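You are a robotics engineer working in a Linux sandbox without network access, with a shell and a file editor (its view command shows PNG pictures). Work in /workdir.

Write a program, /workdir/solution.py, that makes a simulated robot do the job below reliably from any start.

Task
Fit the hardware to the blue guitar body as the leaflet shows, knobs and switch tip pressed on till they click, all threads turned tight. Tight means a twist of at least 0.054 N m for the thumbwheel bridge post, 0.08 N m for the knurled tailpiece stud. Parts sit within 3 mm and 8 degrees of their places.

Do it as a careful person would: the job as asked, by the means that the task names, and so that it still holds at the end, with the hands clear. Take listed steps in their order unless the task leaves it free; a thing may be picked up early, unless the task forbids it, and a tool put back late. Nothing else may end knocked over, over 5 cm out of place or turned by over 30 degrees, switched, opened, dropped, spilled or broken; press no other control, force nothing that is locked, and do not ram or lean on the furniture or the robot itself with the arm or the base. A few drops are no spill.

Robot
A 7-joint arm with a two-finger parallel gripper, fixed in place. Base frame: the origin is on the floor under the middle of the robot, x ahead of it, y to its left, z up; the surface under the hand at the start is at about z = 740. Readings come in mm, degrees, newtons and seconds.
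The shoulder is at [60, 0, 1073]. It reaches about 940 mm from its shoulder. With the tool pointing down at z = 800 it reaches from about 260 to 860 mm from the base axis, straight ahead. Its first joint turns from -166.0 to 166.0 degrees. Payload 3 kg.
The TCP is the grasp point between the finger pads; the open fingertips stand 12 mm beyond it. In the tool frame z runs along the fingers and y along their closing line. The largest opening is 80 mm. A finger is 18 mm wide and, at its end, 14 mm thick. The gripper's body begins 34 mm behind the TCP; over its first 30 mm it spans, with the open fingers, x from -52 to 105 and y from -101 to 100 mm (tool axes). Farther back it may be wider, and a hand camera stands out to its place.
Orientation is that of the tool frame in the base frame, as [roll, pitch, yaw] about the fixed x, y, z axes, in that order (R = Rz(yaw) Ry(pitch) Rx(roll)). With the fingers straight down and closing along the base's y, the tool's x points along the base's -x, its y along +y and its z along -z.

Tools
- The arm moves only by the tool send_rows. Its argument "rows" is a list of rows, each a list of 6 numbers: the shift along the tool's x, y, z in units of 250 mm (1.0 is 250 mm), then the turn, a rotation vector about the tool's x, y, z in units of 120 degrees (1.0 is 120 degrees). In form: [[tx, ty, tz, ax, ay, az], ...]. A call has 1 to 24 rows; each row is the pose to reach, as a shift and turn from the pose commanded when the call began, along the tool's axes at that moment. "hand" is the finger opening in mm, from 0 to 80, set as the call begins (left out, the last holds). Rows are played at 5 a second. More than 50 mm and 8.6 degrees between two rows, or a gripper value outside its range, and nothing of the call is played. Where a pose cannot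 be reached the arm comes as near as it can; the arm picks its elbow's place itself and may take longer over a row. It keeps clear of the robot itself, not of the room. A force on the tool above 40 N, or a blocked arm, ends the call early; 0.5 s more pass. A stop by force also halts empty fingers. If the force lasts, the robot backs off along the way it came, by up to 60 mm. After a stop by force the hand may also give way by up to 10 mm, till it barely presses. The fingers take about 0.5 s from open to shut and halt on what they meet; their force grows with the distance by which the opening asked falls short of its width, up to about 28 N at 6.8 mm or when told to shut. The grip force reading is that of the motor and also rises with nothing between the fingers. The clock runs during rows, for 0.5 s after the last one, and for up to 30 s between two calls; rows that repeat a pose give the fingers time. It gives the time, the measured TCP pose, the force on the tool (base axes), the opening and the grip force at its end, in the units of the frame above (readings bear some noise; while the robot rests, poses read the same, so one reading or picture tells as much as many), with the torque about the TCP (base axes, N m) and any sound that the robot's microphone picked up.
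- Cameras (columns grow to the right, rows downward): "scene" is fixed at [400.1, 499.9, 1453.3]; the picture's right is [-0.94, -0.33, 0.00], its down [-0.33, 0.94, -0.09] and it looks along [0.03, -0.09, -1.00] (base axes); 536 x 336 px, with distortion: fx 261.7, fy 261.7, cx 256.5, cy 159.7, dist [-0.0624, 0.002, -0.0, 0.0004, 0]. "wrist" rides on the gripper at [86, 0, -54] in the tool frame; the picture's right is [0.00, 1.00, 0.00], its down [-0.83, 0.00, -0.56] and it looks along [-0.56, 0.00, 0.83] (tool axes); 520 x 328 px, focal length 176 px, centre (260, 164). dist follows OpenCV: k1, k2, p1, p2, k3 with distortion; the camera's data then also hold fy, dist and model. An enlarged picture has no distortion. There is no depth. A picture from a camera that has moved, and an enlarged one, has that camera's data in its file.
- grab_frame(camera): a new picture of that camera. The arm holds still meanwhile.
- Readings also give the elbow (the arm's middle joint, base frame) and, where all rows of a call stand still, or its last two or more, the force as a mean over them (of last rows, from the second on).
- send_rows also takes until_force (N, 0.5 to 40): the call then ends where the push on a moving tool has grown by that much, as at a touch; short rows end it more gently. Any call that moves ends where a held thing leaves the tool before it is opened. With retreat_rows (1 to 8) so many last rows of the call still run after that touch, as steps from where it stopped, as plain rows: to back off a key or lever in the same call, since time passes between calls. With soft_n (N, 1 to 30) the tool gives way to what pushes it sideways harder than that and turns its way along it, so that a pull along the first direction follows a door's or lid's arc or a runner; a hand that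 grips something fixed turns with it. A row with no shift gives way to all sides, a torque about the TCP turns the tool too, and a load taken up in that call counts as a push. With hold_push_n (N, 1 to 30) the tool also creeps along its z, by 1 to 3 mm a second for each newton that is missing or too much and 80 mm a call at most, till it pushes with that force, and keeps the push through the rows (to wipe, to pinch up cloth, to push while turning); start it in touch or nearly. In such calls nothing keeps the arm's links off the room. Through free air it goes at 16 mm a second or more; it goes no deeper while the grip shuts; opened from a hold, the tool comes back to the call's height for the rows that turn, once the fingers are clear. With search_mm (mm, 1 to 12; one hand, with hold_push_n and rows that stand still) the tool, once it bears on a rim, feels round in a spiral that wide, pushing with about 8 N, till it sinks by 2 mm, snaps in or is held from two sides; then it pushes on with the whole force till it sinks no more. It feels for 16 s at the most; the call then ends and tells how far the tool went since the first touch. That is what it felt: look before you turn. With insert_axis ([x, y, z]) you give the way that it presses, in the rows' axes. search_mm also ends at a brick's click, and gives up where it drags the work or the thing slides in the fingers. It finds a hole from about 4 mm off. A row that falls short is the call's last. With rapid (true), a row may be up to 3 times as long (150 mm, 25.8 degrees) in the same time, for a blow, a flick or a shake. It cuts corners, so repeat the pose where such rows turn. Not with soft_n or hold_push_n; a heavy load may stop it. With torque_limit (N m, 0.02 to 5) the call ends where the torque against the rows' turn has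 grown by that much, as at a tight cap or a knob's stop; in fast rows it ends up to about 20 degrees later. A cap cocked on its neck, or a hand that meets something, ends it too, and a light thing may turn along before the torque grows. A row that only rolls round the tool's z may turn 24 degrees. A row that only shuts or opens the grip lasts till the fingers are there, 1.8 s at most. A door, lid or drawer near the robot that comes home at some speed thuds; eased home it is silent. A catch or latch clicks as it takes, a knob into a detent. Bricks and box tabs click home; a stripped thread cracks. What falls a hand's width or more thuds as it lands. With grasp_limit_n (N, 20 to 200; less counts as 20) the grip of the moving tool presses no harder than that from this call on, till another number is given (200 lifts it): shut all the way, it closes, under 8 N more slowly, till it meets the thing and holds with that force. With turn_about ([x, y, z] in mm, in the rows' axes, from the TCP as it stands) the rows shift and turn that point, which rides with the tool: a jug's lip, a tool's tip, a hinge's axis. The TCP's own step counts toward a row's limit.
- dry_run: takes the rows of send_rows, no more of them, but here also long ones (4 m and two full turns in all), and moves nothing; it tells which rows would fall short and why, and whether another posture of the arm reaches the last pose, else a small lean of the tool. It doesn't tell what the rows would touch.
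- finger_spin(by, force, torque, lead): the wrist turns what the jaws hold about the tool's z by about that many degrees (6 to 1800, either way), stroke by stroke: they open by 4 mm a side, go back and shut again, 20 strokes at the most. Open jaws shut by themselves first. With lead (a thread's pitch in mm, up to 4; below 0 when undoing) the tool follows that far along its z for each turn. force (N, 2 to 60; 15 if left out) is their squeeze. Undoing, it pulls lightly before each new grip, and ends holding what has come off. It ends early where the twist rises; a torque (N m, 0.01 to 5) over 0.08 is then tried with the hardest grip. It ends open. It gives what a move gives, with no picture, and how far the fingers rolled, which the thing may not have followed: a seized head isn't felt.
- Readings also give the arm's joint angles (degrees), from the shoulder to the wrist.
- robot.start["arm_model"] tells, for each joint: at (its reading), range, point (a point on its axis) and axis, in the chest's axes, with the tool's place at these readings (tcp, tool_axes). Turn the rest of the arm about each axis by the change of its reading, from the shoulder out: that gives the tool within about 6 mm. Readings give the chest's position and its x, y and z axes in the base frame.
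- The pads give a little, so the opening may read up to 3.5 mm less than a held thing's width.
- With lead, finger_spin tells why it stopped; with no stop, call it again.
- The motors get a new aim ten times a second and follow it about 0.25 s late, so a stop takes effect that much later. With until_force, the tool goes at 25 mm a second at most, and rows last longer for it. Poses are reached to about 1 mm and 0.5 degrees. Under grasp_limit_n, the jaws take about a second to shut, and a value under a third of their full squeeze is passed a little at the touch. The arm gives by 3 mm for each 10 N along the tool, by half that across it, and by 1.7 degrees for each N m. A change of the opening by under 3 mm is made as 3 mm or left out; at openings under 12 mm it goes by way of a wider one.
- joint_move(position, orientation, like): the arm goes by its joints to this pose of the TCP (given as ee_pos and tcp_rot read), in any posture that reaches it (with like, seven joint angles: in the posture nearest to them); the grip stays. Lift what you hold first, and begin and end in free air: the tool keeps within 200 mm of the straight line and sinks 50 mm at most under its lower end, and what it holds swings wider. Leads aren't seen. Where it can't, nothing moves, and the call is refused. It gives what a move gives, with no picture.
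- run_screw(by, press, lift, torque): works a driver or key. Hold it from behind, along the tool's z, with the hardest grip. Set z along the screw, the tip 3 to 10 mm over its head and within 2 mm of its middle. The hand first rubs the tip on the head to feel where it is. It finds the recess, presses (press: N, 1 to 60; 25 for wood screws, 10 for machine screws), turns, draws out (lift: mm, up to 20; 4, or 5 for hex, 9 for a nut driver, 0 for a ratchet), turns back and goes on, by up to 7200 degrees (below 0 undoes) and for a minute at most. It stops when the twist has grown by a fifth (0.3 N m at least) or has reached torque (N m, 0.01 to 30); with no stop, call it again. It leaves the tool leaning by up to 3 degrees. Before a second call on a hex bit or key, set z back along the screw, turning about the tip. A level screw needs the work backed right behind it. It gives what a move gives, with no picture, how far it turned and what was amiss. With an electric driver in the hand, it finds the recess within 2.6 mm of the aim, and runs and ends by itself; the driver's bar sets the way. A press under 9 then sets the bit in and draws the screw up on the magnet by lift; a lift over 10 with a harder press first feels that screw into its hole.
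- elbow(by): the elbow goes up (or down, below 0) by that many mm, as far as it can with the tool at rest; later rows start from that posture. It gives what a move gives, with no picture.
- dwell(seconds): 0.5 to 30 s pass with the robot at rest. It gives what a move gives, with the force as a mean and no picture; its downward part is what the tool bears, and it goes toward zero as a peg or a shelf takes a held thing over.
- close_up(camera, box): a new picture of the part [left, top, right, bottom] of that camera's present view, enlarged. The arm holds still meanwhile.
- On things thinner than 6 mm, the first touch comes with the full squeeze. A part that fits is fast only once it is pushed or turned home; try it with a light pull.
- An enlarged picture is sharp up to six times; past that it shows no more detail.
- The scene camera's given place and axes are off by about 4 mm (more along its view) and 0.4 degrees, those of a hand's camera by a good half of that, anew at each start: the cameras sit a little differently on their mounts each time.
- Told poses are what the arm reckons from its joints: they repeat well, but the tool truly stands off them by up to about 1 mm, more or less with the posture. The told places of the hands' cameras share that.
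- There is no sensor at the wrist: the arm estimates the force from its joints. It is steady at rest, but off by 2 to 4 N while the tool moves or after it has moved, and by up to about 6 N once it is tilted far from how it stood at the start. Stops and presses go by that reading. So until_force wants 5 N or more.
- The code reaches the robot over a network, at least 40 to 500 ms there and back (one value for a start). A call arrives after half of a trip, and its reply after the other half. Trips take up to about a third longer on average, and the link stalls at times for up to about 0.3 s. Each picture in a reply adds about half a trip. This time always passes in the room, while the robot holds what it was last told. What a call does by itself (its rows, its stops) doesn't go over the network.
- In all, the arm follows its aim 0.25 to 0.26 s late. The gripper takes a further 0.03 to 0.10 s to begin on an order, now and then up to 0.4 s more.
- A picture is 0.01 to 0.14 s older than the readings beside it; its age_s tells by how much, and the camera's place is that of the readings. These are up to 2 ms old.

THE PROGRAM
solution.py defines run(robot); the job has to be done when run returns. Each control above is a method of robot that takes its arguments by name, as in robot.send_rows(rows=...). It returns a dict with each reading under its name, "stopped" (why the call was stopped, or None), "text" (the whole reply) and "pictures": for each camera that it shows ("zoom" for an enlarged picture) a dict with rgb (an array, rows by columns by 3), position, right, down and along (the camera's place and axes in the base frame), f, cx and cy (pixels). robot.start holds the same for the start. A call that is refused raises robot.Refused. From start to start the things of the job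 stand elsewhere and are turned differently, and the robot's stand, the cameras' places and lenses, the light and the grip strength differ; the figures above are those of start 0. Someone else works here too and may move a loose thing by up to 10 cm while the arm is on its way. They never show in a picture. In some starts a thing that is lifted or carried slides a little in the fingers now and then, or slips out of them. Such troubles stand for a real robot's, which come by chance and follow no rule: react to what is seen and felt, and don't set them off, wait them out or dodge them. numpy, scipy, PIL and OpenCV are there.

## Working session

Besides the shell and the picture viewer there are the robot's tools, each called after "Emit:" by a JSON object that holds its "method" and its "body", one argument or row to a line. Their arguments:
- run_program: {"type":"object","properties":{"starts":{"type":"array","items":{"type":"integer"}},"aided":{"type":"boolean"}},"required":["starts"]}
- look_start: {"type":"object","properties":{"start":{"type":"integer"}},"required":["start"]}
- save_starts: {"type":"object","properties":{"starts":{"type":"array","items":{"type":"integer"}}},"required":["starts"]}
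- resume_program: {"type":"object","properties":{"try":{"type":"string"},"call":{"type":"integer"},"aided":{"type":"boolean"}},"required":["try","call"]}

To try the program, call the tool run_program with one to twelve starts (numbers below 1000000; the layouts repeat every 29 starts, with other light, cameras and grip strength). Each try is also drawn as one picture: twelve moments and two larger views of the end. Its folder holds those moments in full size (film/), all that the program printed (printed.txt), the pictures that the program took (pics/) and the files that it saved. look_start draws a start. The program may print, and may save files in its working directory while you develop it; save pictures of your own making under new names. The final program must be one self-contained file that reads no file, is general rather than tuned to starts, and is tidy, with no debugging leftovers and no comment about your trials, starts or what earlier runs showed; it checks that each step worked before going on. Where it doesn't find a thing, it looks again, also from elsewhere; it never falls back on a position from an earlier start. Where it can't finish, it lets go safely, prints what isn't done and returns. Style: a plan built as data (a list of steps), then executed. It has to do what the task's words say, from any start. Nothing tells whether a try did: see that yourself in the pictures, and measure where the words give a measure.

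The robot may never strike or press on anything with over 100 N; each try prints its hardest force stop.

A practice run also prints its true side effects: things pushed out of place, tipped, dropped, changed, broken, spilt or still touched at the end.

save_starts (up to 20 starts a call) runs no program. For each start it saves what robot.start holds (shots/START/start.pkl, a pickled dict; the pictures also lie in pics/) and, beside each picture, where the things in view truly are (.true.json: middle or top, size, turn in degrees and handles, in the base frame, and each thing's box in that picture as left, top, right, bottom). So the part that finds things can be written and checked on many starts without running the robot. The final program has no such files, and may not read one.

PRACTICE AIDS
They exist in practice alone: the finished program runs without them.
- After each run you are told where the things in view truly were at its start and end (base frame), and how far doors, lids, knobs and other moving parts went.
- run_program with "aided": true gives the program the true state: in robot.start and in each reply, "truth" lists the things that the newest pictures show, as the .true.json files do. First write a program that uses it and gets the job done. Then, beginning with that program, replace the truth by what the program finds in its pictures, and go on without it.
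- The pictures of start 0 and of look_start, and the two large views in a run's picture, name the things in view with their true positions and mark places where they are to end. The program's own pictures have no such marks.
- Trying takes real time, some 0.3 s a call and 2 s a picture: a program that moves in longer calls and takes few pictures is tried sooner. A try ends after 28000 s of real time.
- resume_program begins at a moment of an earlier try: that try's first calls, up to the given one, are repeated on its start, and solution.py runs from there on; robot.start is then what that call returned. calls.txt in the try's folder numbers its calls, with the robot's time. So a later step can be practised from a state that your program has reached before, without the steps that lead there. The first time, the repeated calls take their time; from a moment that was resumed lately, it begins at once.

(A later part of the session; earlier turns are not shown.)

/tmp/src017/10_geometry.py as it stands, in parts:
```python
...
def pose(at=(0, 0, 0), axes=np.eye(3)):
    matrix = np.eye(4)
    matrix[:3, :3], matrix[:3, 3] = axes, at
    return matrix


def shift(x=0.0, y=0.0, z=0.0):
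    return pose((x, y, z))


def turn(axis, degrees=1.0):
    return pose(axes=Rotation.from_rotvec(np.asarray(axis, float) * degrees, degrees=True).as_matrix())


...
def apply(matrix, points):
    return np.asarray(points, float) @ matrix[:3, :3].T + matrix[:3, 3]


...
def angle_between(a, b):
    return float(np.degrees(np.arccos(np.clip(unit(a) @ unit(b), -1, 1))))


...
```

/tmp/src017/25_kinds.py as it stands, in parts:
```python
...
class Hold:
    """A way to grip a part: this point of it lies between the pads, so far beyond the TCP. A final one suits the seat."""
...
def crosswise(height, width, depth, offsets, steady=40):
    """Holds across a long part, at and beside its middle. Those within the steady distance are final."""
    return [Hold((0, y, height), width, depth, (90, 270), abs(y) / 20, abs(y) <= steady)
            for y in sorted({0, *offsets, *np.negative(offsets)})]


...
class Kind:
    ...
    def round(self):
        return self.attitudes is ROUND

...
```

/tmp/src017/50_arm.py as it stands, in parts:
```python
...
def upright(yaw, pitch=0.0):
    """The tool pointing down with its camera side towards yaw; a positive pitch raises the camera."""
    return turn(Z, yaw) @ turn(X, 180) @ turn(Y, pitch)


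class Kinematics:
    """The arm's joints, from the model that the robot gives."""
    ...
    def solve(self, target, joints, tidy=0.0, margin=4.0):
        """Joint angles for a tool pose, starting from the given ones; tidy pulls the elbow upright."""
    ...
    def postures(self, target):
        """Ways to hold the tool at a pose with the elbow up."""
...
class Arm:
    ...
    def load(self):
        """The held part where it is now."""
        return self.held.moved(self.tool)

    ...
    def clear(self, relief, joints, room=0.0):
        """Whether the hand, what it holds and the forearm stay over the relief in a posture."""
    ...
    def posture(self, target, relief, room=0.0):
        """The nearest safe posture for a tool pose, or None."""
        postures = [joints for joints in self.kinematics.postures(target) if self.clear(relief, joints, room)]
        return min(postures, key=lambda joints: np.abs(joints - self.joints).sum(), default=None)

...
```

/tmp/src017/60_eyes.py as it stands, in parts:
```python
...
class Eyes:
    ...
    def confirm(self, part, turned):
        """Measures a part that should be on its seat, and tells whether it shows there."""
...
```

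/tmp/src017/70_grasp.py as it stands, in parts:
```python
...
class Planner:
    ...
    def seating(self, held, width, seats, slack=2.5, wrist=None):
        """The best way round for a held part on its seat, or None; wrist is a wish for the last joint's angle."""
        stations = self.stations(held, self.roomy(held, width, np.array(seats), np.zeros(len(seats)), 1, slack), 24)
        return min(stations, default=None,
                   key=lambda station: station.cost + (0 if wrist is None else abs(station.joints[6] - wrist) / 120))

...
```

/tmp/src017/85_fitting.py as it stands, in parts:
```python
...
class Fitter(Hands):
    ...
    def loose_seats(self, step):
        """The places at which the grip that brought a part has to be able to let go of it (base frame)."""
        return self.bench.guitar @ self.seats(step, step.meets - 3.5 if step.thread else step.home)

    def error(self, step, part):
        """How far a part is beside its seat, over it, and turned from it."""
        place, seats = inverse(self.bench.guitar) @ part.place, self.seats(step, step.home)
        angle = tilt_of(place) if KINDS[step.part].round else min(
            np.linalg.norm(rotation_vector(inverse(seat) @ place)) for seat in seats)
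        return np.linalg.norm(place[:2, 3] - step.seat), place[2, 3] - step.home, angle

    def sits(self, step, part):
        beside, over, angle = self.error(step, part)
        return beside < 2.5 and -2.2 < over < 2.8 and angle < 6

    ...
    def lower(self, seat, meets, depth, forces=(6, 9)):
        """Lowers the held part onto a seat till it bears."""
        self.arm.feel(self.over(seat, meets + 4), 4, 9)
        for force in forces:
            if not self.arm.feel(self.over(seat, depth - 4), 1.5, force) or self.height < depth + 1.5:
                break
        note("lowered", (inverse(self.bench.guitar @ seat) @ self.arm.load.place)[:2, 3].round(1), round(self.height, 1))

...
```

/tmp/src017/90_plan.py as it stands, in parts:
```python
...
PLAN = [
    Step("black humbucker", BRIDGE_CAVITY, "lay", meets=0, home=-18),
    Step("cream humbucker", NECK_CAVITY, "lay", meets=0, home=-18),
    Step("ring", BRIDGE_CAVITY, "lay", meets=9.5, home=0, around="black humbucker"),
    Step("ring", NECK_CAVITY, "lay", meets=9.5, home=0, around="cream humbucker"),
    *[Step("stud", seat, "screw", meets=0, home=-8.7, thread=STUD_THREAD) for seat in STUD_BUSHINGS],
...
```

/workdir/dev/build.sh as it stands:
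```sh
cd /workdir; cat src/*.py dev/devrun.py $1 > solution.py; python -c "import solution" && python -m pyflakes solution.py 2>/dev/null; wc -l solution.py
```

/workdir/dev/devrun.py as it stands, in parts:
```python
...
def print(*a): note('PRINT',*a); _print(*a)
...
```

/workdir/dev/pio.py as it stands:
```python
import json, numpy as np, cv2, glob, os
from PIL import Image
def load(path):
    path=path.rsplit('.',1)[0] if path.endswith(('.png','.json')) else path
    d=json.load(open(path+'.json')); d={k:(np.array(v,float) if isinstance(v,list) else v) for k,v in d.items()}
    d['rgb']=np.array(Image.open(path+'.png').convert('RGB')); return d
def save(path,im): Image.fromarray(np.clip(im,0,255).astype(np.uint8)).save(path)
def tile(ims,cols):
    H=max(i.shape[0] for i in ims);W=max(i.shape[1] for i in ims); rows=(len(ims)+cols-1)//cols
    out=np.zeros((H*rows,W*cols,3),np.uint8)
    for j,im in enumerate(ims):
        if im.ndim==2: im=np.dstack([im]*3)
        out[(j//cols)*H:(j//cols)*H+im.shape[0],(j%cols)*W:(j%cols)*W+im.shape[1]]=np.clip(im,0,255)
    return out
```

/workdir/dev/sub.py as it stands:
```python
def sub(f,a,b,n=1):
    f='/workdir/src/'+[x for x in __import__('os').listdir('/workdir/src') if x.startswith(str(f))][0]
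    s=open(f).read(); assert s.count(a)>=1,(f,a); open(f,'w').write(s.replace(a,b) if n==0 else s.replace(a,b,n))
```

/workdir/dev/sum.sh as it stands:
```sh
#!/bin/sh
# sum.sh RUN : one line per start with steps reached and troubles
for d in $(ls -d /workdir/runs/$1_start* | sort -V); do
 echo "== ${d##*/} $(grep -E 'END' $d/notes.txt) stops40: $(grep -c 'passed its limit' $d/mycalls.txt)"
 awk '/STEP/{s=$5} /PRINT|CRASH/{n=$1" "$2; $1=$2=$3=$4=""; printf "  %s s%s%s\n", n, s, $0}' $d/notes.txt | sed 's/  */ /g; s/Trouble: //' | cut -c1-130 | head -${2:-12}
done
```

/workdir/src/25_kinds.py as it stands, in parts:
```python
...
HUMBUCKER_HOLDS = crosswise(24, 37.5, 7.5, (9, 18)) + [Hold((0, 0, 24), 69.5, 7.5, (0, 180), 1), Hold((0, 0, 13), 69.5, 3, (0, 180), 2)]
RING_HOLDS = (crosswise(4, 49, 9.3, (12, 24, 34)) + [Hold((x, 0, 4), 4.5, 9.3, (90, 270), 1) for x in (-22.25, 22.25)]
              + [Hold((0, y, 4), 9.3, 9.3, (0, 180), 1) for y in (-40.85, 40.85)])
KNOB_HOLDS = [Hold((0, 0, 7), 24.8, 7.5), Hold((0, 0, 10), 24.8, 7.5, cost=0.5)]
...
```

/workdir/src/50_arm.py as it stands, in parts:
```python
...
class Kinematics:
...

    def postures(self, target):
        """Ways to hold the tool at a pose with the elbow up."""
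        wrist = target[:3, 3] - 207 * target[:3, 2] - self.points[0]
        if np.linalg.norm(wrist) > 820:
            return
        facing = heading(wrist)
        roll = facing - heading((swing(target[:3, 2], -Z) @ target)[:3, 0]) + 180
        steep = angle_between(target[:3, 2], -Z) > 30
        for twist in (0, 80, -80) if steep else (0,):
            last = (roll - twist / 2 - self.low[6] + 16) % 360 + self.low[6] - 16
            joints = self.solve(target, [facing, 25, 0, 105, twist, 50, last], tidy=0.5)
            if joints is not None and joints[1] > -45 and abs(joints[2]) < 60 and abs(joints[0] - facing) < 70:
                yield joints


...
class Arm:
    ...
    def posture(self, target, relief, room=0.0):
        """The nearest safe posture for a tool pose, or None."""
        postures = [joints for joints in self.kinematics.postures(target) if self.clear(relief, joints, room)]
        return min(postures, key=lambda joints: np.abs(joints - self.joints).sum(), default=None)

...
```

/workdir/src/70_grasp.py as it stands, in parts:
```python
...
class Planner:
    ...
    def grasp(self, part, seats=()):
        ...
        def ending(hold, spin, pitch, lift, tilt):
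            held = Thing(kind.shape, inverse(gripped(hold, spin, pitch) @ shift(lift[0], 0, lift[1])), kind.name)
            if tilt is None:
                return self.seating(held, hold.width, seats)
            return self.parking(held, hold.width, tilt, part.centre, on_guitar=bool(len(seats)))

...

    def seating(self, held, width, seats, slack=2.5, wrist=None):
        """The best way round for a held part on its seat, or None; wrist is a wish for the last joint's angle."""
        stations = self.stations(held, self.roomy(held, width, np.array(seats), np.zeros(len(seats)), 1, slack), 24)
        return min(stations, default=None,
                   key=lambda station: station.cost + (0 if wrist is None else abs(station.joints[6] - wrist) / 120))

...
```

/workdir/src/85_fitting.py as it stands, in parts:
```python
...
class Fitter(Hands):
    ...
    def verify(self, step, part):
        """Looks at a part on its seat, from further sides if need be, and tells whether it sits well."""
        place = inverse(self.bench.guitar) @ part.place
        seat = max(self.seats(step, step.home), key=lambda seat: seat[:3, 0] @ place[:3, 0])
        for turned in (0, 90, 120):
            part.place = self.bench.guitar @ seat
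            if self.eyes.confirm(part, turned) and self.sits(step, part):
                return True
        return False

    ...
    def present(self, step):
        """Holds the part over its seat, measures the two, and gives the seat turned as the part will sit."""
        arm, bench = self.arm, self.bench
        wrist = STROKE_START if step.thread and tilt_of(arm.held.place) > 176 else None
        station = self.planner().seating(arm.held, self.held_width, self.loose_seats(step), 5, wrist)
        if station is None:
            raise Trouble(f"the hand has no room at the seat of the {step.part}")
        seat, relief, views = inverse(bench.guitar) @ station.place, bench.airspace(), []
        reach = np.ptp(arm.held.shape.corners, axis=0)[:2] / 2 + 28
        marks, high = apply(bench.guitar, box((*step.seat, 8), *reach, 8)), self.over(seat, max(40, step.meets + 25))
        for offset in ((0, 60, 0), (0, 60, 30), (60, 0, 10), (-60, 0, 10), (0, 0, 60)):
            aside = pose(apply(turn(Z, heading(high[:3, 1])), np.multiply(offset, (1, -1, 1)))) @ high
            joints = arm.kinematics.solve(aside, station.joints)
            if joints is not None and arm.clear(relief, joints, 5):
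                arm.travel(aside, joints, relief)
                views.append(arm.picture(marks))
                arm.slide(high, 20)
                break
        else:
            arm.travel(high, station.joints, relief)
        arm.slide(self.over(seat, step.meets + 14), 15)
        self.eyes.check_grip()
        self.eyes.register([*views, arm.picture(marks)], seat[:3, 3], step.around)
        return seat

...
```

```bash
cd /workdir && cat > /tmp/p1.py <<'EOF'
exec(open('/workdir/dev/sub.py').read())
sub(70,"return self.seating(held, hold.width, seats)","return self.seating(held, hold.width, seats, 3.8)")
sub(70,"def seating(self, held, width, seats, slack=2.5, wrist=None):","def seating(self, held, width, seats, slack, wrist=None):")
sub(70,"np.zeros(len(seats)), 1, slack), 24)","np.zeros(len(seats)), 1, slack + self.whim), 24)")
sub(85,"self.loose_seats(step), 5, wrist)","self.loose_seats(step), 6.5, wrist)")
sub(85,"""            if self.eyes.confirm(part, turned) and self.sits(step, part):
                return True""","""            if self.eyes.confirm(part, turned) and self.sits(step, part):
                part.place = shift(z=-self.error(step, part)[1]) @ part.place
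                return True""")
sub(25,"""RING_HOLDS = (crosswise(4, 49, 9.3, (12, 24, 34)) + [Hold((x, 0, 4), 4.5, 9.3, (90, 270), 1) for x in (-22.25, 22.25)]
              + [Hold((0, y, 4), 9.3, 9.3, (0, 180), 1) for y in (-40.85, 40.85)])""",
"""RING_HOLDS = (crosswise(4, 49, 9.8, (12, 24, 34)) + [Hold((x, 0, 4), 4.5, 9.8, (90, 270), 1) for x in (-22.25, 22.25)]
              + [Hold((0, y, 4), 9.3, 9.8, (0, 180), 1) for y in (-40.85, 40.85)])""")
sub(85,"if joints is not None and arm.clear(relief, joints, 5):","if joints is not None and np.abs(joints - station.joints).max() < 30 and arm.clear(relief, joints, 5):")
EOF
python /tmp/p1.py; grep -n "def pickup_ring" -A12 src/20_models.py
cat > /tmp/reach.py <<'EOF'
exec(open('/workdir/dev/lib.py').read())
st=pickle.load(open('/workdir/shots/0/start.pkl','rb')); K=Kinematics(st)
print(K.low,K.high)
for z in (800,850,900):
  for d in (220,250,270,290,310,330,350):
    T=pose((60+d,0,z))@upright(0)
    out=[]
    for seed in ([0,25,0,105,0,50,0],[-40,25,40,140,0,50,0],[-70,25,70,150,0,50,0]):
        q=K.solve(T,seed,tidy=0.5 if seed[0]==0 else 0); out.append(None if q is None else q.round().astype(int).tolist())
    print(z,d,out)
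EOF
OMP_NUM_THREADS=1 python /tmp/reach.py
```

```text
14:def pickup_ring():
15-    rim = rectangle(49, 91, 2.5)
16-    solids = []
17-    for side in (1, -1):
18-        end = np.vstack([rim[rim[:, 1] * side > 0], [[24.5, 36.2 * side], [-24.5, 36.2 * side]]])
19-        solids += [(slab(end, 0, 7), "cream"), (slab(rectangle(4.5, 72.4, x=22.25 * side), 0, 7), "cream")]
20-    return Shape(solids)
21-
22-
23-def bridge_post():
24-    return Shape([(lathe((1.6, 0), (2.4, 2), (2.4, 8)), "chrome"), (lathe((8.35, 8), (8.35, 12)), "chrome"),
25-                  (lathe((2, 12), (2, 23), (1.05, 24.1)), "chrome")])
26-
[-164.  -99. -164.    6. -164.  -33. -209.] [164.  99. 164. 174. 164. 179. 119.]
800 220 [None, [48, 17, -66, 167, -113, -16, -83], [48, 16, -65, 166, -113, -16, -83]]
800 250 [None, None, None]
800 270 [[-94, 17, 73, 170, -75, 17, -129], [-94, 17, 73, 170, -75, 17, -129], [-104, 33, 77, 169, -85, 32, -124]]
800 290 [[-78, 11, 61, 169, -60, 11, -138], [-75, 10, 58, 169, -57, 10, -140], [-100, 36, 76, 166, -84, 35, -125]]
800 310 [[-40, 6, 32, 169, -29, 6, -160], [-74, 13, 58, 166, -58, 13, -139], [-96, 38, 74, 163, -83, 37, -125]]
800 330 [[-1, 6, 1, 167, -1, 7, -179], [-73, 17, 58, 162, -59, 16, -138], [-93, 39, 73, 159, -81, 38, -126]]
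800 350 [[-2, 8, 1, 164, -1, 8, -179], [-71, 20, 57, 159, -59, 19, -138], [-90, 41, 72, 156, -80, 39, -127]]
850 220 [None, None, None]
850 250 [None, None, None]
850 270 [None, None, None]
850 290 [None, None, [-118, 42, 97, 169, -72, 45, -133]]
850 310 [None, None, [-112, 45, 93, 166, -74, 48, -132]]
850 330 [[0, -7, 0, 169, 0, 18, -180], [-36, -9, 41, 168, 18, 19, -192], [-107, 45, 90, 162, -73, 48, -132]]
850 350 [[0, -4, 0, 165, 0, 19, -180], [-50, -6, 54, 165, 15, 19, -191], [-103, 45, 88, 159, -72, 48, -132]]
900 220 [None, None, None]
900 250 [None, None, None]
900 270 [None, None, None]
900 290 [None, None, [-124, 57, 108, 170, -67, 61, -136]]
900 310 [[-36, -28, 46, 170, 36, 36, -204], [-37, -28, 46, 170, 36, 36, -204], [-119, 56, 105, 166, -67, 61, -135]]
900 330 [[0, -18, 0, 168, 0, 30, -180], [-25, -20, 30, 168, 20, 31, -193], [-115, 54, 103, 163, -66, 60, -135]]
900 350 [[0, -15, 0, 165, 0, 30, -180], [-30, -17, 34, 164, 19, 31, -193], [-111, 53, 100, 159, -66, 59, -135]]
```

```bash
cd /workdir && sh dev/sum.sh 017 6 | grep -A7 start16; grep -E "STEP|pick|pressed" runs/017_start16/notes.txt | tail -32 | cut -c1-150; awk '{ if (match($0,/q\[[^]]*\]/)) { s=substr($0,RSTART+2,RLENGTH-3); split(s,a,", "); if (a[4]>=169 || a[3]>50 || a[3]<-50) printf "%s(%s,%s) ", $1,a[3],a[4] } }' runs/017_start16/mycalls.txt | cut -c1-900
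```

```text
== 017_start16 #1073 p172 t1884 END cpu 111 rss 326 stops40: 1
 #330 p62 s5 the stud does not show under the fingers.
 #364 p66 s5 The stud is not where it was.
 #1073 p172 s15 All the hardware is fitted.
== 017_start18 #2308 p352 t3793 END cpu 266 rss 377 stops40: 0
 #838 p120 s8 the bridge could not be got into a good grip.
 #1064 p154 s8 the bridge could not be got into a good grip.
 #1292 p188 s8 the bridge could not be got into a good grip.
#233 p53 t351 pick stud 0 w 14.8 28.8 cost 0 tool [-0 0 -1] held [0 0 -1] [0 -0 24] park None
#316 p59 t551 STEP 5 stud rss 291
#324 p61 t561 pick stud 91 w 14.8 28.8 cost 0.2 tool [-0.4 -0 -0.92] held [0.92 0 -0.38] [-18.6 -0 15.8] park 0
#330 p62 t572 at pick < fetch < carry_out < _carry2
#353 p64 t604 STEP 5 stud rss 291
#386 p71 t650 pick stud 90 w 14.8 28.8 cost 0.6 tool [-0.5 -0 -0.86] held [0.87 0 -0.5] [-17.2 -0 18.6] park 0
#417 p75 t697 pick stud 0 w 14.8 28.8 cost 0 tool [-0 0 -1] held [0 0 -1] [0 -0 24] park None
#499 p81 t899 STEP 6 post rss 303
#506 p83 t906 pick post 0 w 4 18 cost 0 tool [0 0 -1] held [0 0 -1] [0 -0 25.5] park None
#586 p89 t1106 STEP 7 post rss 307
#595 p91 t1117 pick post 50 w 4 18 cost 0.8 tool [-0.19 0.2 -0.96] held [0.61 0 -0.79] [-12.5 -0 23.8] park None
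#695 p97 t1349 STEP 8 bridge rss 307
#703 p99 t1358 pick bridge 0 w 14 28 cost 0 tool [0 -0 -1] held [0 0 -1] [0 -0 16] park None
#734 p105 t1400 STEP 9 tailpiece rss 326
#743 p107 t1416 pick tailpiece 15 w 17.7 31.7 cost 0 tool [0.25 0.09 -0.97] held [0 0 -1] [0 -0 14.5] park None
#780 p113 t1472 STEP 10 gold knob rss 326
#787 p115 t1480 pick gold knob 0 w 24.8 38.8 cost 0 tool [-0 -0 -1] held [0 0 -1] [0 -0 14.5] park None
#813 p119 t1517 pressed 2.8 True
#824 p121 t1533 STEP 11 gold knob rss 326
#833 p123 t1544 pick gold knob 0 w 24.8 38.8 cost 0 tool [0.13 0 -0.99] held [0.13 0 -0.99] [-0.9 -0 14.4] park None
#858 p127 t1583 pressed 2.4 True
#867 p129 t1594 STEP 12 black knob rss 326
#876 p131 t1604 pick black knob 1 w 24.8 38.8 cost 0 tool [-0.01 -0.02 -1] held [0 0 -1] [0 -0 14.5] park None
#899 p135 t1636 pressed 2.4 True
#908 p137 t1647 STEP 13 black knob rss 326
#915 p139 t1655 pick black knob 1 w 24.8 38.8 cost 0 tool [-0.01 -0.01 -1] held [0 0 -1] [0 -0 14.5] park None
#940 p143 t1691 pressed 2.7 True
#950 p145 t1704 STEP 14 washer rss 326
#958 p147 t1715 pick washer 0 w 33.8 47.8 cost 0 tool [0 0 -1] held [0 0 -1] [0 -0 10.5] park None
#1004 p156 t1785 STEP 15 tip rss 326
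#1011 p158 t1794 pick tip 0 w 10 24 cost 0 tool [-0 0 -1] held [0 0 -1] [0 -0 15] park None
#1036 p162 t1836 pressed 9.5 True
#52(-23,170) #53(-23,170) #54(-23,170) #264(-58,142) #292(-53,142) #293(-57,142) #427(-7,170) #428(1,170) #429(-5,170) #430(-5,170) #431(-5,170) #447(-80,159) #448(-71,160) #449(-67,160) #450(-63,160) #475(-59,158) #476(-74,159) #477(-54,159) #532(-54,141) #533(-54,141) #534(-54,141) #535(-54,141) #536(-65,143) #537(-51,145) #637(-80,159) #638(-70,160) #639(-67,160) #640(-63,160) #646(-63,153) #648(-63,153) #650(-63,153) #652(-63,154) #654(-63,154) #657(-63,154) #659(-63,154) #662(-63,154) #664(-63,153) #666(-63,154) #667(-63,154) #668(-74,155) #669(-82,156) #670(-94,159) #671(-54,160) #687(-56,160) #800(-61,162) #801(-68,173) #802(-68,173) #803(-68,173) #804(-83,166) #805(-102,165) #806(-102,165) #807(-102,165) #808(-102,165) #809(-102,165) #810(-115,164) #811(-126,162) #812(-126,162) #813(-127,162) #814(-126,162) #815(-81,165) #816(-68,165) #822(-61,173) #823(-61,174) #824(-61,174) #84
```

```bash
cd /workdir && sed -n '796,826p' runs/017_start16/mycalls.txt | cut -c1-200; sed -n '1,/def humbucker/p' src/20_models.py | head -12; grep -n "BUSHINGS\|SHAFTS\|SWITCH\|CAVITY" src/20_models.py | head
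```

```text
#796 t1494.6 cpu0.0 send_rows {'rows': 8, 'until_force': 14} [554.7, 24.6, 794.0] [-180.0, 0.1, -20.4] F[-1.5, -0.2, -3.1] w23.9 q[1, 23, 2, 137, -2, 20, -155]  
#797 t1495.8 cpu0.2 send_rows {'rows': 1} [554.6, 24.4, 808.1] [-180.0, 0.1, -20.3] F[0.1, 1.8, -1.7] w23.9 q[0, 20, 2, 138, -2, 22, -156]  
#798 t1497.3 cpu0.0 joint_move {} [512.3, -113.7, 871.9] [171.7, -6.7, -34.3] F[0.7, 2.2, -2.7] w23.9 q[0, 7, -13, 146, -20, 26, -140]  
#799 t1498.8 cpu0.0 joint_move {} [433.7, -200.4, 904.8] [171.3, -10.6, -49.6] F[1.4, 1.1, -0.7] w23.9 q[10, -6, -38, 154, -34, 28, -128]  
#800 t1500.4 cpu0.0 joint_move {} [348.4, -223.0, 887.1] [175.1, -8.5, -64.1] F[1.4, -0.4, 0.0] w23.9 q[18, -18, -61, 162, -51, 31, -113]  
#801 t1502.1 cpu0.0 send_rows {'rows': 4} [285.3, -177.1, 837.6] [179.9, -0.1, -74.9] F[1.5, 0.9, -0.2] w23.9 q[14, -17, -68, 173, -50, 21, -110]  
#802 t1503.3 cpu0.0 dwell {'seconds': 0.5} [285.4, -177.3, 837.8] [179.8, -0.1, -75.4] F[0.4, 0.6, -0.8] w23.9 q[14, -17, -68, 173, -50, 21, -110]  
#803 t1503.3 cpu0.0 close_up {} [285.4, -177.3, 837.8] [179.8, -0.1, -75.4] F[0.4, 0.6, -0.8] w23.9 q[14, -17, -68, 173, -50, 21, -110]  
#804 t1505.7 cpu0.0 send_rows {'rows': 3} [300.0, -234.8, 837.2] [180.0, -0.2, -74.8] F[-0.3, -0.3, -0.8] w23.9 q[29, -11, -83, 166, -37, 19, -124]  
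#805 t1506.7 cpu0.0 send_rows {'rows': 1} [300.6, -235.4, 823.6] [180.0, -0.2, -74.8] F[0.5, 0.9, -0.4] w23.9 q[48, -9, -102, 165, -36, 16, -124]  
#806 t1507.8 cpu0.0 dwell {'seconds': 0.5} [300.5, -235.3, 823.7] [180.0, -0.2, -74.8] F[0.2, 0.7, -0.4] w23.9 q[48, -9, -102, 165, -36, 16, -124]  
#807 t1507.8 cpu0.0 close_up {} [300.5, -235.3, 823.7] [180.0, -0.2, -74.8] F[0.2, 0.7, -0.4] w23.9 q[48, -9, -102, 165, -36, 16, -124]  
#808 t1509.3 cpu0.1 dwell {'seconds': 0.5} [300.5, -235.3, 823.7] [180.0, -0.2, -74.8] F[0.2, 0.7, -0.5] w23.9 q[48, -9, -102, 165, -36, 16, -124]  
#809 t1509.3 cpu0.0 close_up {} [300.5, -235.3, 823.7] [180.0, -0.2, -74.8] F[0.2, 0.7, -0.5] w23.9 q[48, -9, -102, 165, -36, 16, -124]  
#810 t1511.3 cpu0.3 send_rows {'rows': 3, 'until_force': 9} [300.0, -235.4, 814.3] [179.8, 0.4, -75.4] F[0.9, 1.3, -0.8] w23.9 q[60, -11, -115, 164, -40, 15, -121]  
#811 t1514.1 cpu0.0 send_rows {'rows': 13, 'until_force': 6} [300.0, -235.7, 802.1] [179.8, 0.3, -74.9] F[0.6, 1.4, 1.2] w23.9 q[69, -14, -126, 162, -50, 15, -114]  stopped in row 11: the force on the
#812 t1515.4 cpu0.0 send_rows {'rows': 5, 'until_force': 11} [299.9, -235.8, 802.1] [179.8, 0.3, -74.9] F[-0.4, 1.8, 0.9] w23.9 q[69, -14, -126, 162, -50, 15, -114]  stopped in row 3: the force on the
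#813 t1517.0 cpu0.0 send_rows {'rows': 12, 'until_force': 22} [299.7, -235.7, 800.9] [179.8, 0.3, -75.0] F[0.2, 2.1, -0.5] w23.9 q[70, -14, -127, 162, -51, 15, -114] snap stopped in row 5: the force o
#814 t1518.1 cpu0.0 send_rows {'rows': 1, 'hand': 30.8} [299.7, -235.8, 800.9] [-179.8, 0.5, -75.0] F[-0.6, 1.3, 0.0] w31.0 q[69, -14, -126, 162, -50, 14, -114]  
#815 t1520.5 cpu0.0 send_rows {'rows': 8, 'until_force': 12} [299.2, -236.0, 841.7] [-179.7, 0.5, -75.1] F[0.5, 2.2, -1.5] w31.0 q[26, -13, -81, 165, -37, 21, -124]  
#816 t1521.8 cpu0.2 send_rows {'rows': 2} [299.1, -236.2, 873.1] [-179.8, 0.5, -75.0] F[0.0, 1.1, -1.1] w31.0 q[13, -23, -68, 165, -43, 32, -120]  
#817 t1523.4 cpu0.0 joint_move {} [321.2, -258.0, 897.1] [-179.6, -3.3, -96.1] F[0.7, 1.4, -1.1] w31.0 q[-5, -15, -44, 162, -27, 29, -108]  
#818 t1524.9 cpu0.0 joint_move {} [347.2, -259.6, 895.2] [-179.3, -3.5, -115.6] F[0.0, 1.0, -0.9] w31.0 q[-21, -9, -22, 159, -14, 28, -95]  
#819 t1526.5 cpu0.0 joint_move {} [377.7, -241.1, 872.4] [179.8, -0.1, -135.2] F[-1.0, -0.4, -0.2] w31.0 q[-35, -2, -2, 156, 0, 26, -82]  
#820 t1527.7 cpu0.0 dwell {'seconds': 0.5} [377.7, -241.2, 872.6] [179.9, 0.0, -135.1] F[-0.9, -0.3, -0.4] w31.0 q[-35, -2, -2, 156, 0, 26, -82]  
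#821 t1527.7 cpu0.0 close_up {} [377.7, -241.2, 872.6] [179.9, 0.0, -135.1] F[-0.9, -0.3, -0.4] w31.0 q[-35, -2, -2, 156, 0, 26, -82]  
#822 t1531.8 cpu0.0 send_rows {'rows': 3} [293.3, -158.5, 873.3] [179.9, 0.0, -135.1] F[1.3, 0.8, -1.4] w31.0 q[10, -32, -61, 173, -53, 36, -45]  
#823 t1533.0 cpu0.0 dwell {'seconds': 0.5} [293.3, -158.3, 873.3] [179.9, 0.0, -135.1] F[1.3, 0.6, -1.4] w31.0 q[10, -32, -61, 174, -53, 36, -45]  
#824 t1533.0 cpu0.0 close_up {} [293.3, -158.3, 873.3] [179.9, 0.0, -135.1] F[1.3, 0.6, -1.4] w31.0 q[10, -32, -61, 174, -53, 36, -45]  
#825 t1535.3 cpu0.5 joint_move {} [383.1, -182.3, 913.5] [-176.1, -7.5, -128.2] F[-0.2, 0.5, -0.8] w31.0 q[8, -17, -39, 161, -34, 35, -54]  
#826 t1537.0 cpu0.0 joint_move {} [494.0, -104.4, 915.4] [-175.9, -8.0, -116.8] F[-1.1, -0.6, 1.0] w31.0 q[10, -2, -22, 148, -18, 34, -61]  


# ---------------------------------------------------------------------------
# What the things look like. A part's frame has z up and its origin under its middle.
# ---------------------------------------------------------------------------

def humbucker(colour):
76:BRIDGE_CAVITY, NECK_CAVITY = (-6.5, 0), (88.5, 0)
77:POST_BUSHINGS, STUD_BUSHINGS = ((-48.5, 37), (-48.5, -37)), ((-96.5, 41), (-96.5, -41))
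78:VOLUME_SHAFTS, TONE_SHAFTS = ((-46.5, -82), (-68.6, -126)), ((-118.5, -82), (-140.6, -122))
79:SWITCH = (138.5, 92)
83:    markings = [(level(rectangle(40, 72, x=x), 0), Z, None) for x, _ in (BRIDGE_CAVITY, NECK_CAVITY)]
84:    for bushings, radii in ((POST_BUSHINGS, (2.45, 5.0)), (STUD_BUSHINGS, (3.9, 6.6))):
87:    for x, y in VOLUME_SHAFTS + TONE_SHAFTS:
89:    x, y = SWITCH
112:    markings = [(level(rectangle(40, 72, x=x), 0), Z, "bare wood") for x, _ in (BRIDGE_CAVITY, NECK_CAVITY)]
```

```bash
cd /workdir && cat > /tmp/near.py <<'EOF'
exec(open('/workdir/dev/lib.py').read()); import json
for s in range(20):
    T=json.load(open(glob.glob(f'/workdir/shots/{s}/pics/*scene.true.json')[0])); T=T if isinstance(T,list) else T.get('things',T)
    if s==0: print(T[0] if isinstance(T,list) else list(T)[:3])
    b=[t for t in T if 'body' in str(t.get('name','')).lower()][0]
    c=b.get('middle') or b.get('centre'); yaw=b.get('turn',b.get('yaw'))
    G=pose([*c[:2],784])@turn(Z,yaw if np.isscalar(yaw) else yaw[-1])@shift(0,3)
    d=[np.linalg.norm(apply(G,(*st.seat,0))[:2]-(60,0)) for st in PLAN]
    print(s,np.round(c[:2]),yaw,'studs %.0f %.0f posts %.0f %.0f knobs min %.0f switch %.0f max %.0f'%(*d[4:8],min(d[10:14]),d[14],max(d)))
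EOF
OMP_NUM_THREADS=1 python /tmp/near.py
```

```text
{'name': 'blue guitar body', 'centre': [457.0, 379.0, 771.0], 'size': [432.0, 311.0, 62.0], 'yaw': -44.0, 'tilt': 0, 'foot_top_z': [740.0, 802.0], 'box': [177, 58, 325, 219]}
0 [457. 379.] -44.0 studs 597 516 posts 589 515 knobs min 428 switch 663 max 663
1 [385. 444.] -45.0 studs 615 537 posts 599 527 knobs min 448 switch 641 max 641
2 [424. 406.] -42.0 studs 597 517 posts 587 514 knobs min 428 switch 655 max 655
3 [377. 359.] 133.0 studs 436 517 posts 437 511 knobs min 556 switch 424 max 603
4 [455. 390.] -47.0 studs 609 529 posts 598 525 knobs min 440 switch 661 max 661
5 [448. 365.] 143.0 studs 516 593 posts 504 576 knobs min 619 switch 433 max 684
6 [591. 385.] -50.0 studs 700 618 posts 694 620 knobs min 532 switch 772 max 772
7 [521. -16.] -88.0 studs 508 427 posts 500 426 knobs min 339 switch 581 max 581
8 [494. 426.] -47.0 studs 662 581 posts 651 578 knobs min 492 switch 714 max 714
9 [500. 288.] -45.0 studs 559 477 posts 558 484 knobs min 394 switch 658 max 658
10 [ 359. -359.] -135.0 studs 512 431 posts 505 431 knobs min 343 switch 589 max 589
11 [397. 314.] -43.0 studs 508 426 posts 500 426 knobs min 338 switch 580 max 580
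12 [465.  -3.] -92.0 studs 462 382 posts 449 376 knobs min 293 switch 516 max 516
13 [337. 354.] -43.0 studs 510 432 posts 496 423 knobs min 342 switch 552 max 552
14 [491.   2.] -90.0 studs 485 405 posts 474 400 knobs min 316 switch 543 max 543
15 [326. 359.] 136.0 studs 401 483 posts 403 477 knobs min 522 switch 400 max 568
16 [ 324. -324.] -135.0 studs 463 382 posts 456 382 knobs min 294 switch 542 max 542
17 [448. 313.] -45.0 studs 541 460 posts 536 462 knobs min 373 switch 621 max 621
18 [499. 473.] -45.0 studs 699 619 posts 689 615 knobs min 530 switch 749 max 749
19 [391. 396.] -43.0 studs 573 493 posts 561 487 knobs min 404 switch 620 max 620
```

```bash
cd /workdir && cat > /tmp/p2.py <<'EOF'
exec(open('/workdir/dev/sub.py').read())
sub(50,'''        """Ways to hold the tool at a pose with the elbow up."""''','''        """Ways to hold the tool at a pose with the elbow up or, close to the shoulder, swung out to a side."""''')
sub(50,'''        for twist in (0, 80, -80) if steep else (0,):
            last = (roll - twist / 2 - self.low[6] + 16) % 360 + self.low[6] - 16
            joints = self.solve(target, [facing, 25, 0, 105, twist, 50, last], tidy=0.5)
            if joints is not None and joints[1] > -45 and abs(joints[2]) < 60 and abs(joints[0] - facing) < 70:
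                yield joints
''','''        close = np.hypot(np.hypot(*wrist[:2]) - 88, wrist[2]) < 240
        for swivel, twist in [(0, 0)] + steep * [(0, 80), (0, -80)] + close * [(90, -70), (-90, 70)]:
            last = (roll - twist / 2 - self.low[6] + 16) % 360 + self.low[6] - 16
            seed = [facing - swivel, 25 + abs(swivel) / 6, swivel, 105 + abs(swivel) / 2, twist, 50, last]
            joints = self.solve(target, seed, tidy=0 if swivel else 0.5)
            if joints is not None and joints[1] > -45 and (np.abs(joints - seed)[[0, 2]] < (70, 60)).all():
                yield joints
''')
sub(50,"steep = angle_between(target[:3, 2], -Z) > 30","steep = angle_between(target[:3, 2], -Z) > 30")
sub(50,"close = np.hypot(np.hypot(*wrist[:2]) - 88, wrist[2]) < 240","close = bool(np.hypot(np.hypot(*wrist[:2]) - 88, wrist[2]) < 240)")
sub(50,"""        return min(postures, key=lambda joints: np.abs(joints - self.joints).sum(), default=None)""",
"""        return min(postures, key=lambda joints: np.abs(joints - self.joints).sum() + 2 * abs(joints[2]), default=None)""")
EOF
python /tmp/p2.py
cat > /tmp/reach.py <<'EOF'
exec(open('/workdir/dev/lib.py').read())
st=pickle.load(open('/workdir/shots/0/start.pkl','rb')); K=Kinematics(st)
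for z in (800,830,860):
  for d in (270,290,310,330):
    T=pose((60+d,0,z))@upright(90)
    print(z,d,[q.round().astype(int).tolist() for q in K.postures(T)])
EOF
OMP_NUM_THREADS=1 python /tmp/reach.py; grep -n "posture(" src/*.py | cut -c1-150
```

```text
800 270 [[104, 34, -77, 169, 86, 33, 34]]
800 290 [[100, 37, -76, 166, 85, 36, 34]]
800 310 [[30, 5, -24, 170, 22, 6, 75], [-51, 7, 41, 169, -36, 8, 115], [97, 38, -75, 163, 83, 37, 35]]
800 330 [[0, 6, 0, 167, 0, 7, 90]]
830 270 []
830 290 [[112, 39, -89, 168, 77, 40, 40]]
830 310 [[-117, 10, 106, 170, -37, 16, 115], [107, 40, -86, 165, 76, 41, 40]]
830 330 [[0, -2, 0, 168, 0, 13, 90]]
860 270 []
860 290 [[121, 44, -100, 170, 70, 46, 45]]
860 310 [[115, 43, -97, 166, 69, 46, 44]]
860 330 [[0, -9, 0, 169, 0, 20, 90]]
src/50_arm.py:233:    def posture(self, target, relief, room=0.0):
src/50_arm.py:327:                joints = self.posture(tool, relief, 15)
src/60_eyes.py:29:                joints = arm.posture(tool, above)
src/60_eyes.py:71:            joints = arm.posture(tool, relief, 12)
src/60_eyes.py:178:            joints = arm.posture(tools[0], relief, 12)
src/70_grasp.py:88:        def posture(grasp):
src/70_grasp.py:89:            return self.posture(grasp.tool, grasp.away)
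src/70_grasp.py:105:            joints = posture(grasp)
src/70_grasp.py:147:    def posture(self, tool, away=Z):
src/70_grasp.py:149:        joints = self.arm.posture(tool, self.relief)
src/70_grasp.py:176:            joints = self.posture(place @ inverse(held.place))
src/70_grasp.py:217:            return self.relief.gap(apply(again, HAND_POINTS), 8) > 4 and self.posture(again) is not None
src/85_fitting.py:239:            joints = arm.posture(self.bench.guitar @ tool, relief)
```

```bash
cd /workdir && cat > /tmp/p3.py <<'EOF'
exec(open('/workdir/dev/sub.py').read())
sub(50,"def postures(self, target):","def postures(self, target, at_a_pinch=False):")
sub(50,'''"""Ways to hold the tool at a pose with the elbow up or, close to the shoulder, swung out to a side."""''','''"""Ways to hold the tool at a pose with the elbow up. At a pinch, close to the shoulder, it may swing out."""''')
sub(50,"close = bool(np.hypot(np.hypot(*wrist[:2]) - 88, wrist[2]) < 240)","close = at_a_pinch and bool(np.hypot(np.hypot(*wrist[:2]) - 88, wrist[2]) < 240)")
sub(50,"def posture(self, target, relief, room=0.0):","def posture(self, target, relief, room=0.0, at_a_pinch=False):")
sub(50,"self.kinematics.postures(target) if","self.kinematics.postures(target, at_a_pinch) if")
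sub(70,"joints = self.arm.posture(tool, self.relief)","joints = self.arm.posture(tool, self.relief, at_a_pinch=True)")
sub(85,"joints = arm.posture(self.bench.guitar @ tool, relief)","joints = arm.posture(self.bench.guitar @ tool, relief, at_a_pinch=True)")
EOF
python /tmp/p3.py; sh dev/build.sh
```

```text
2507 solution.py
```

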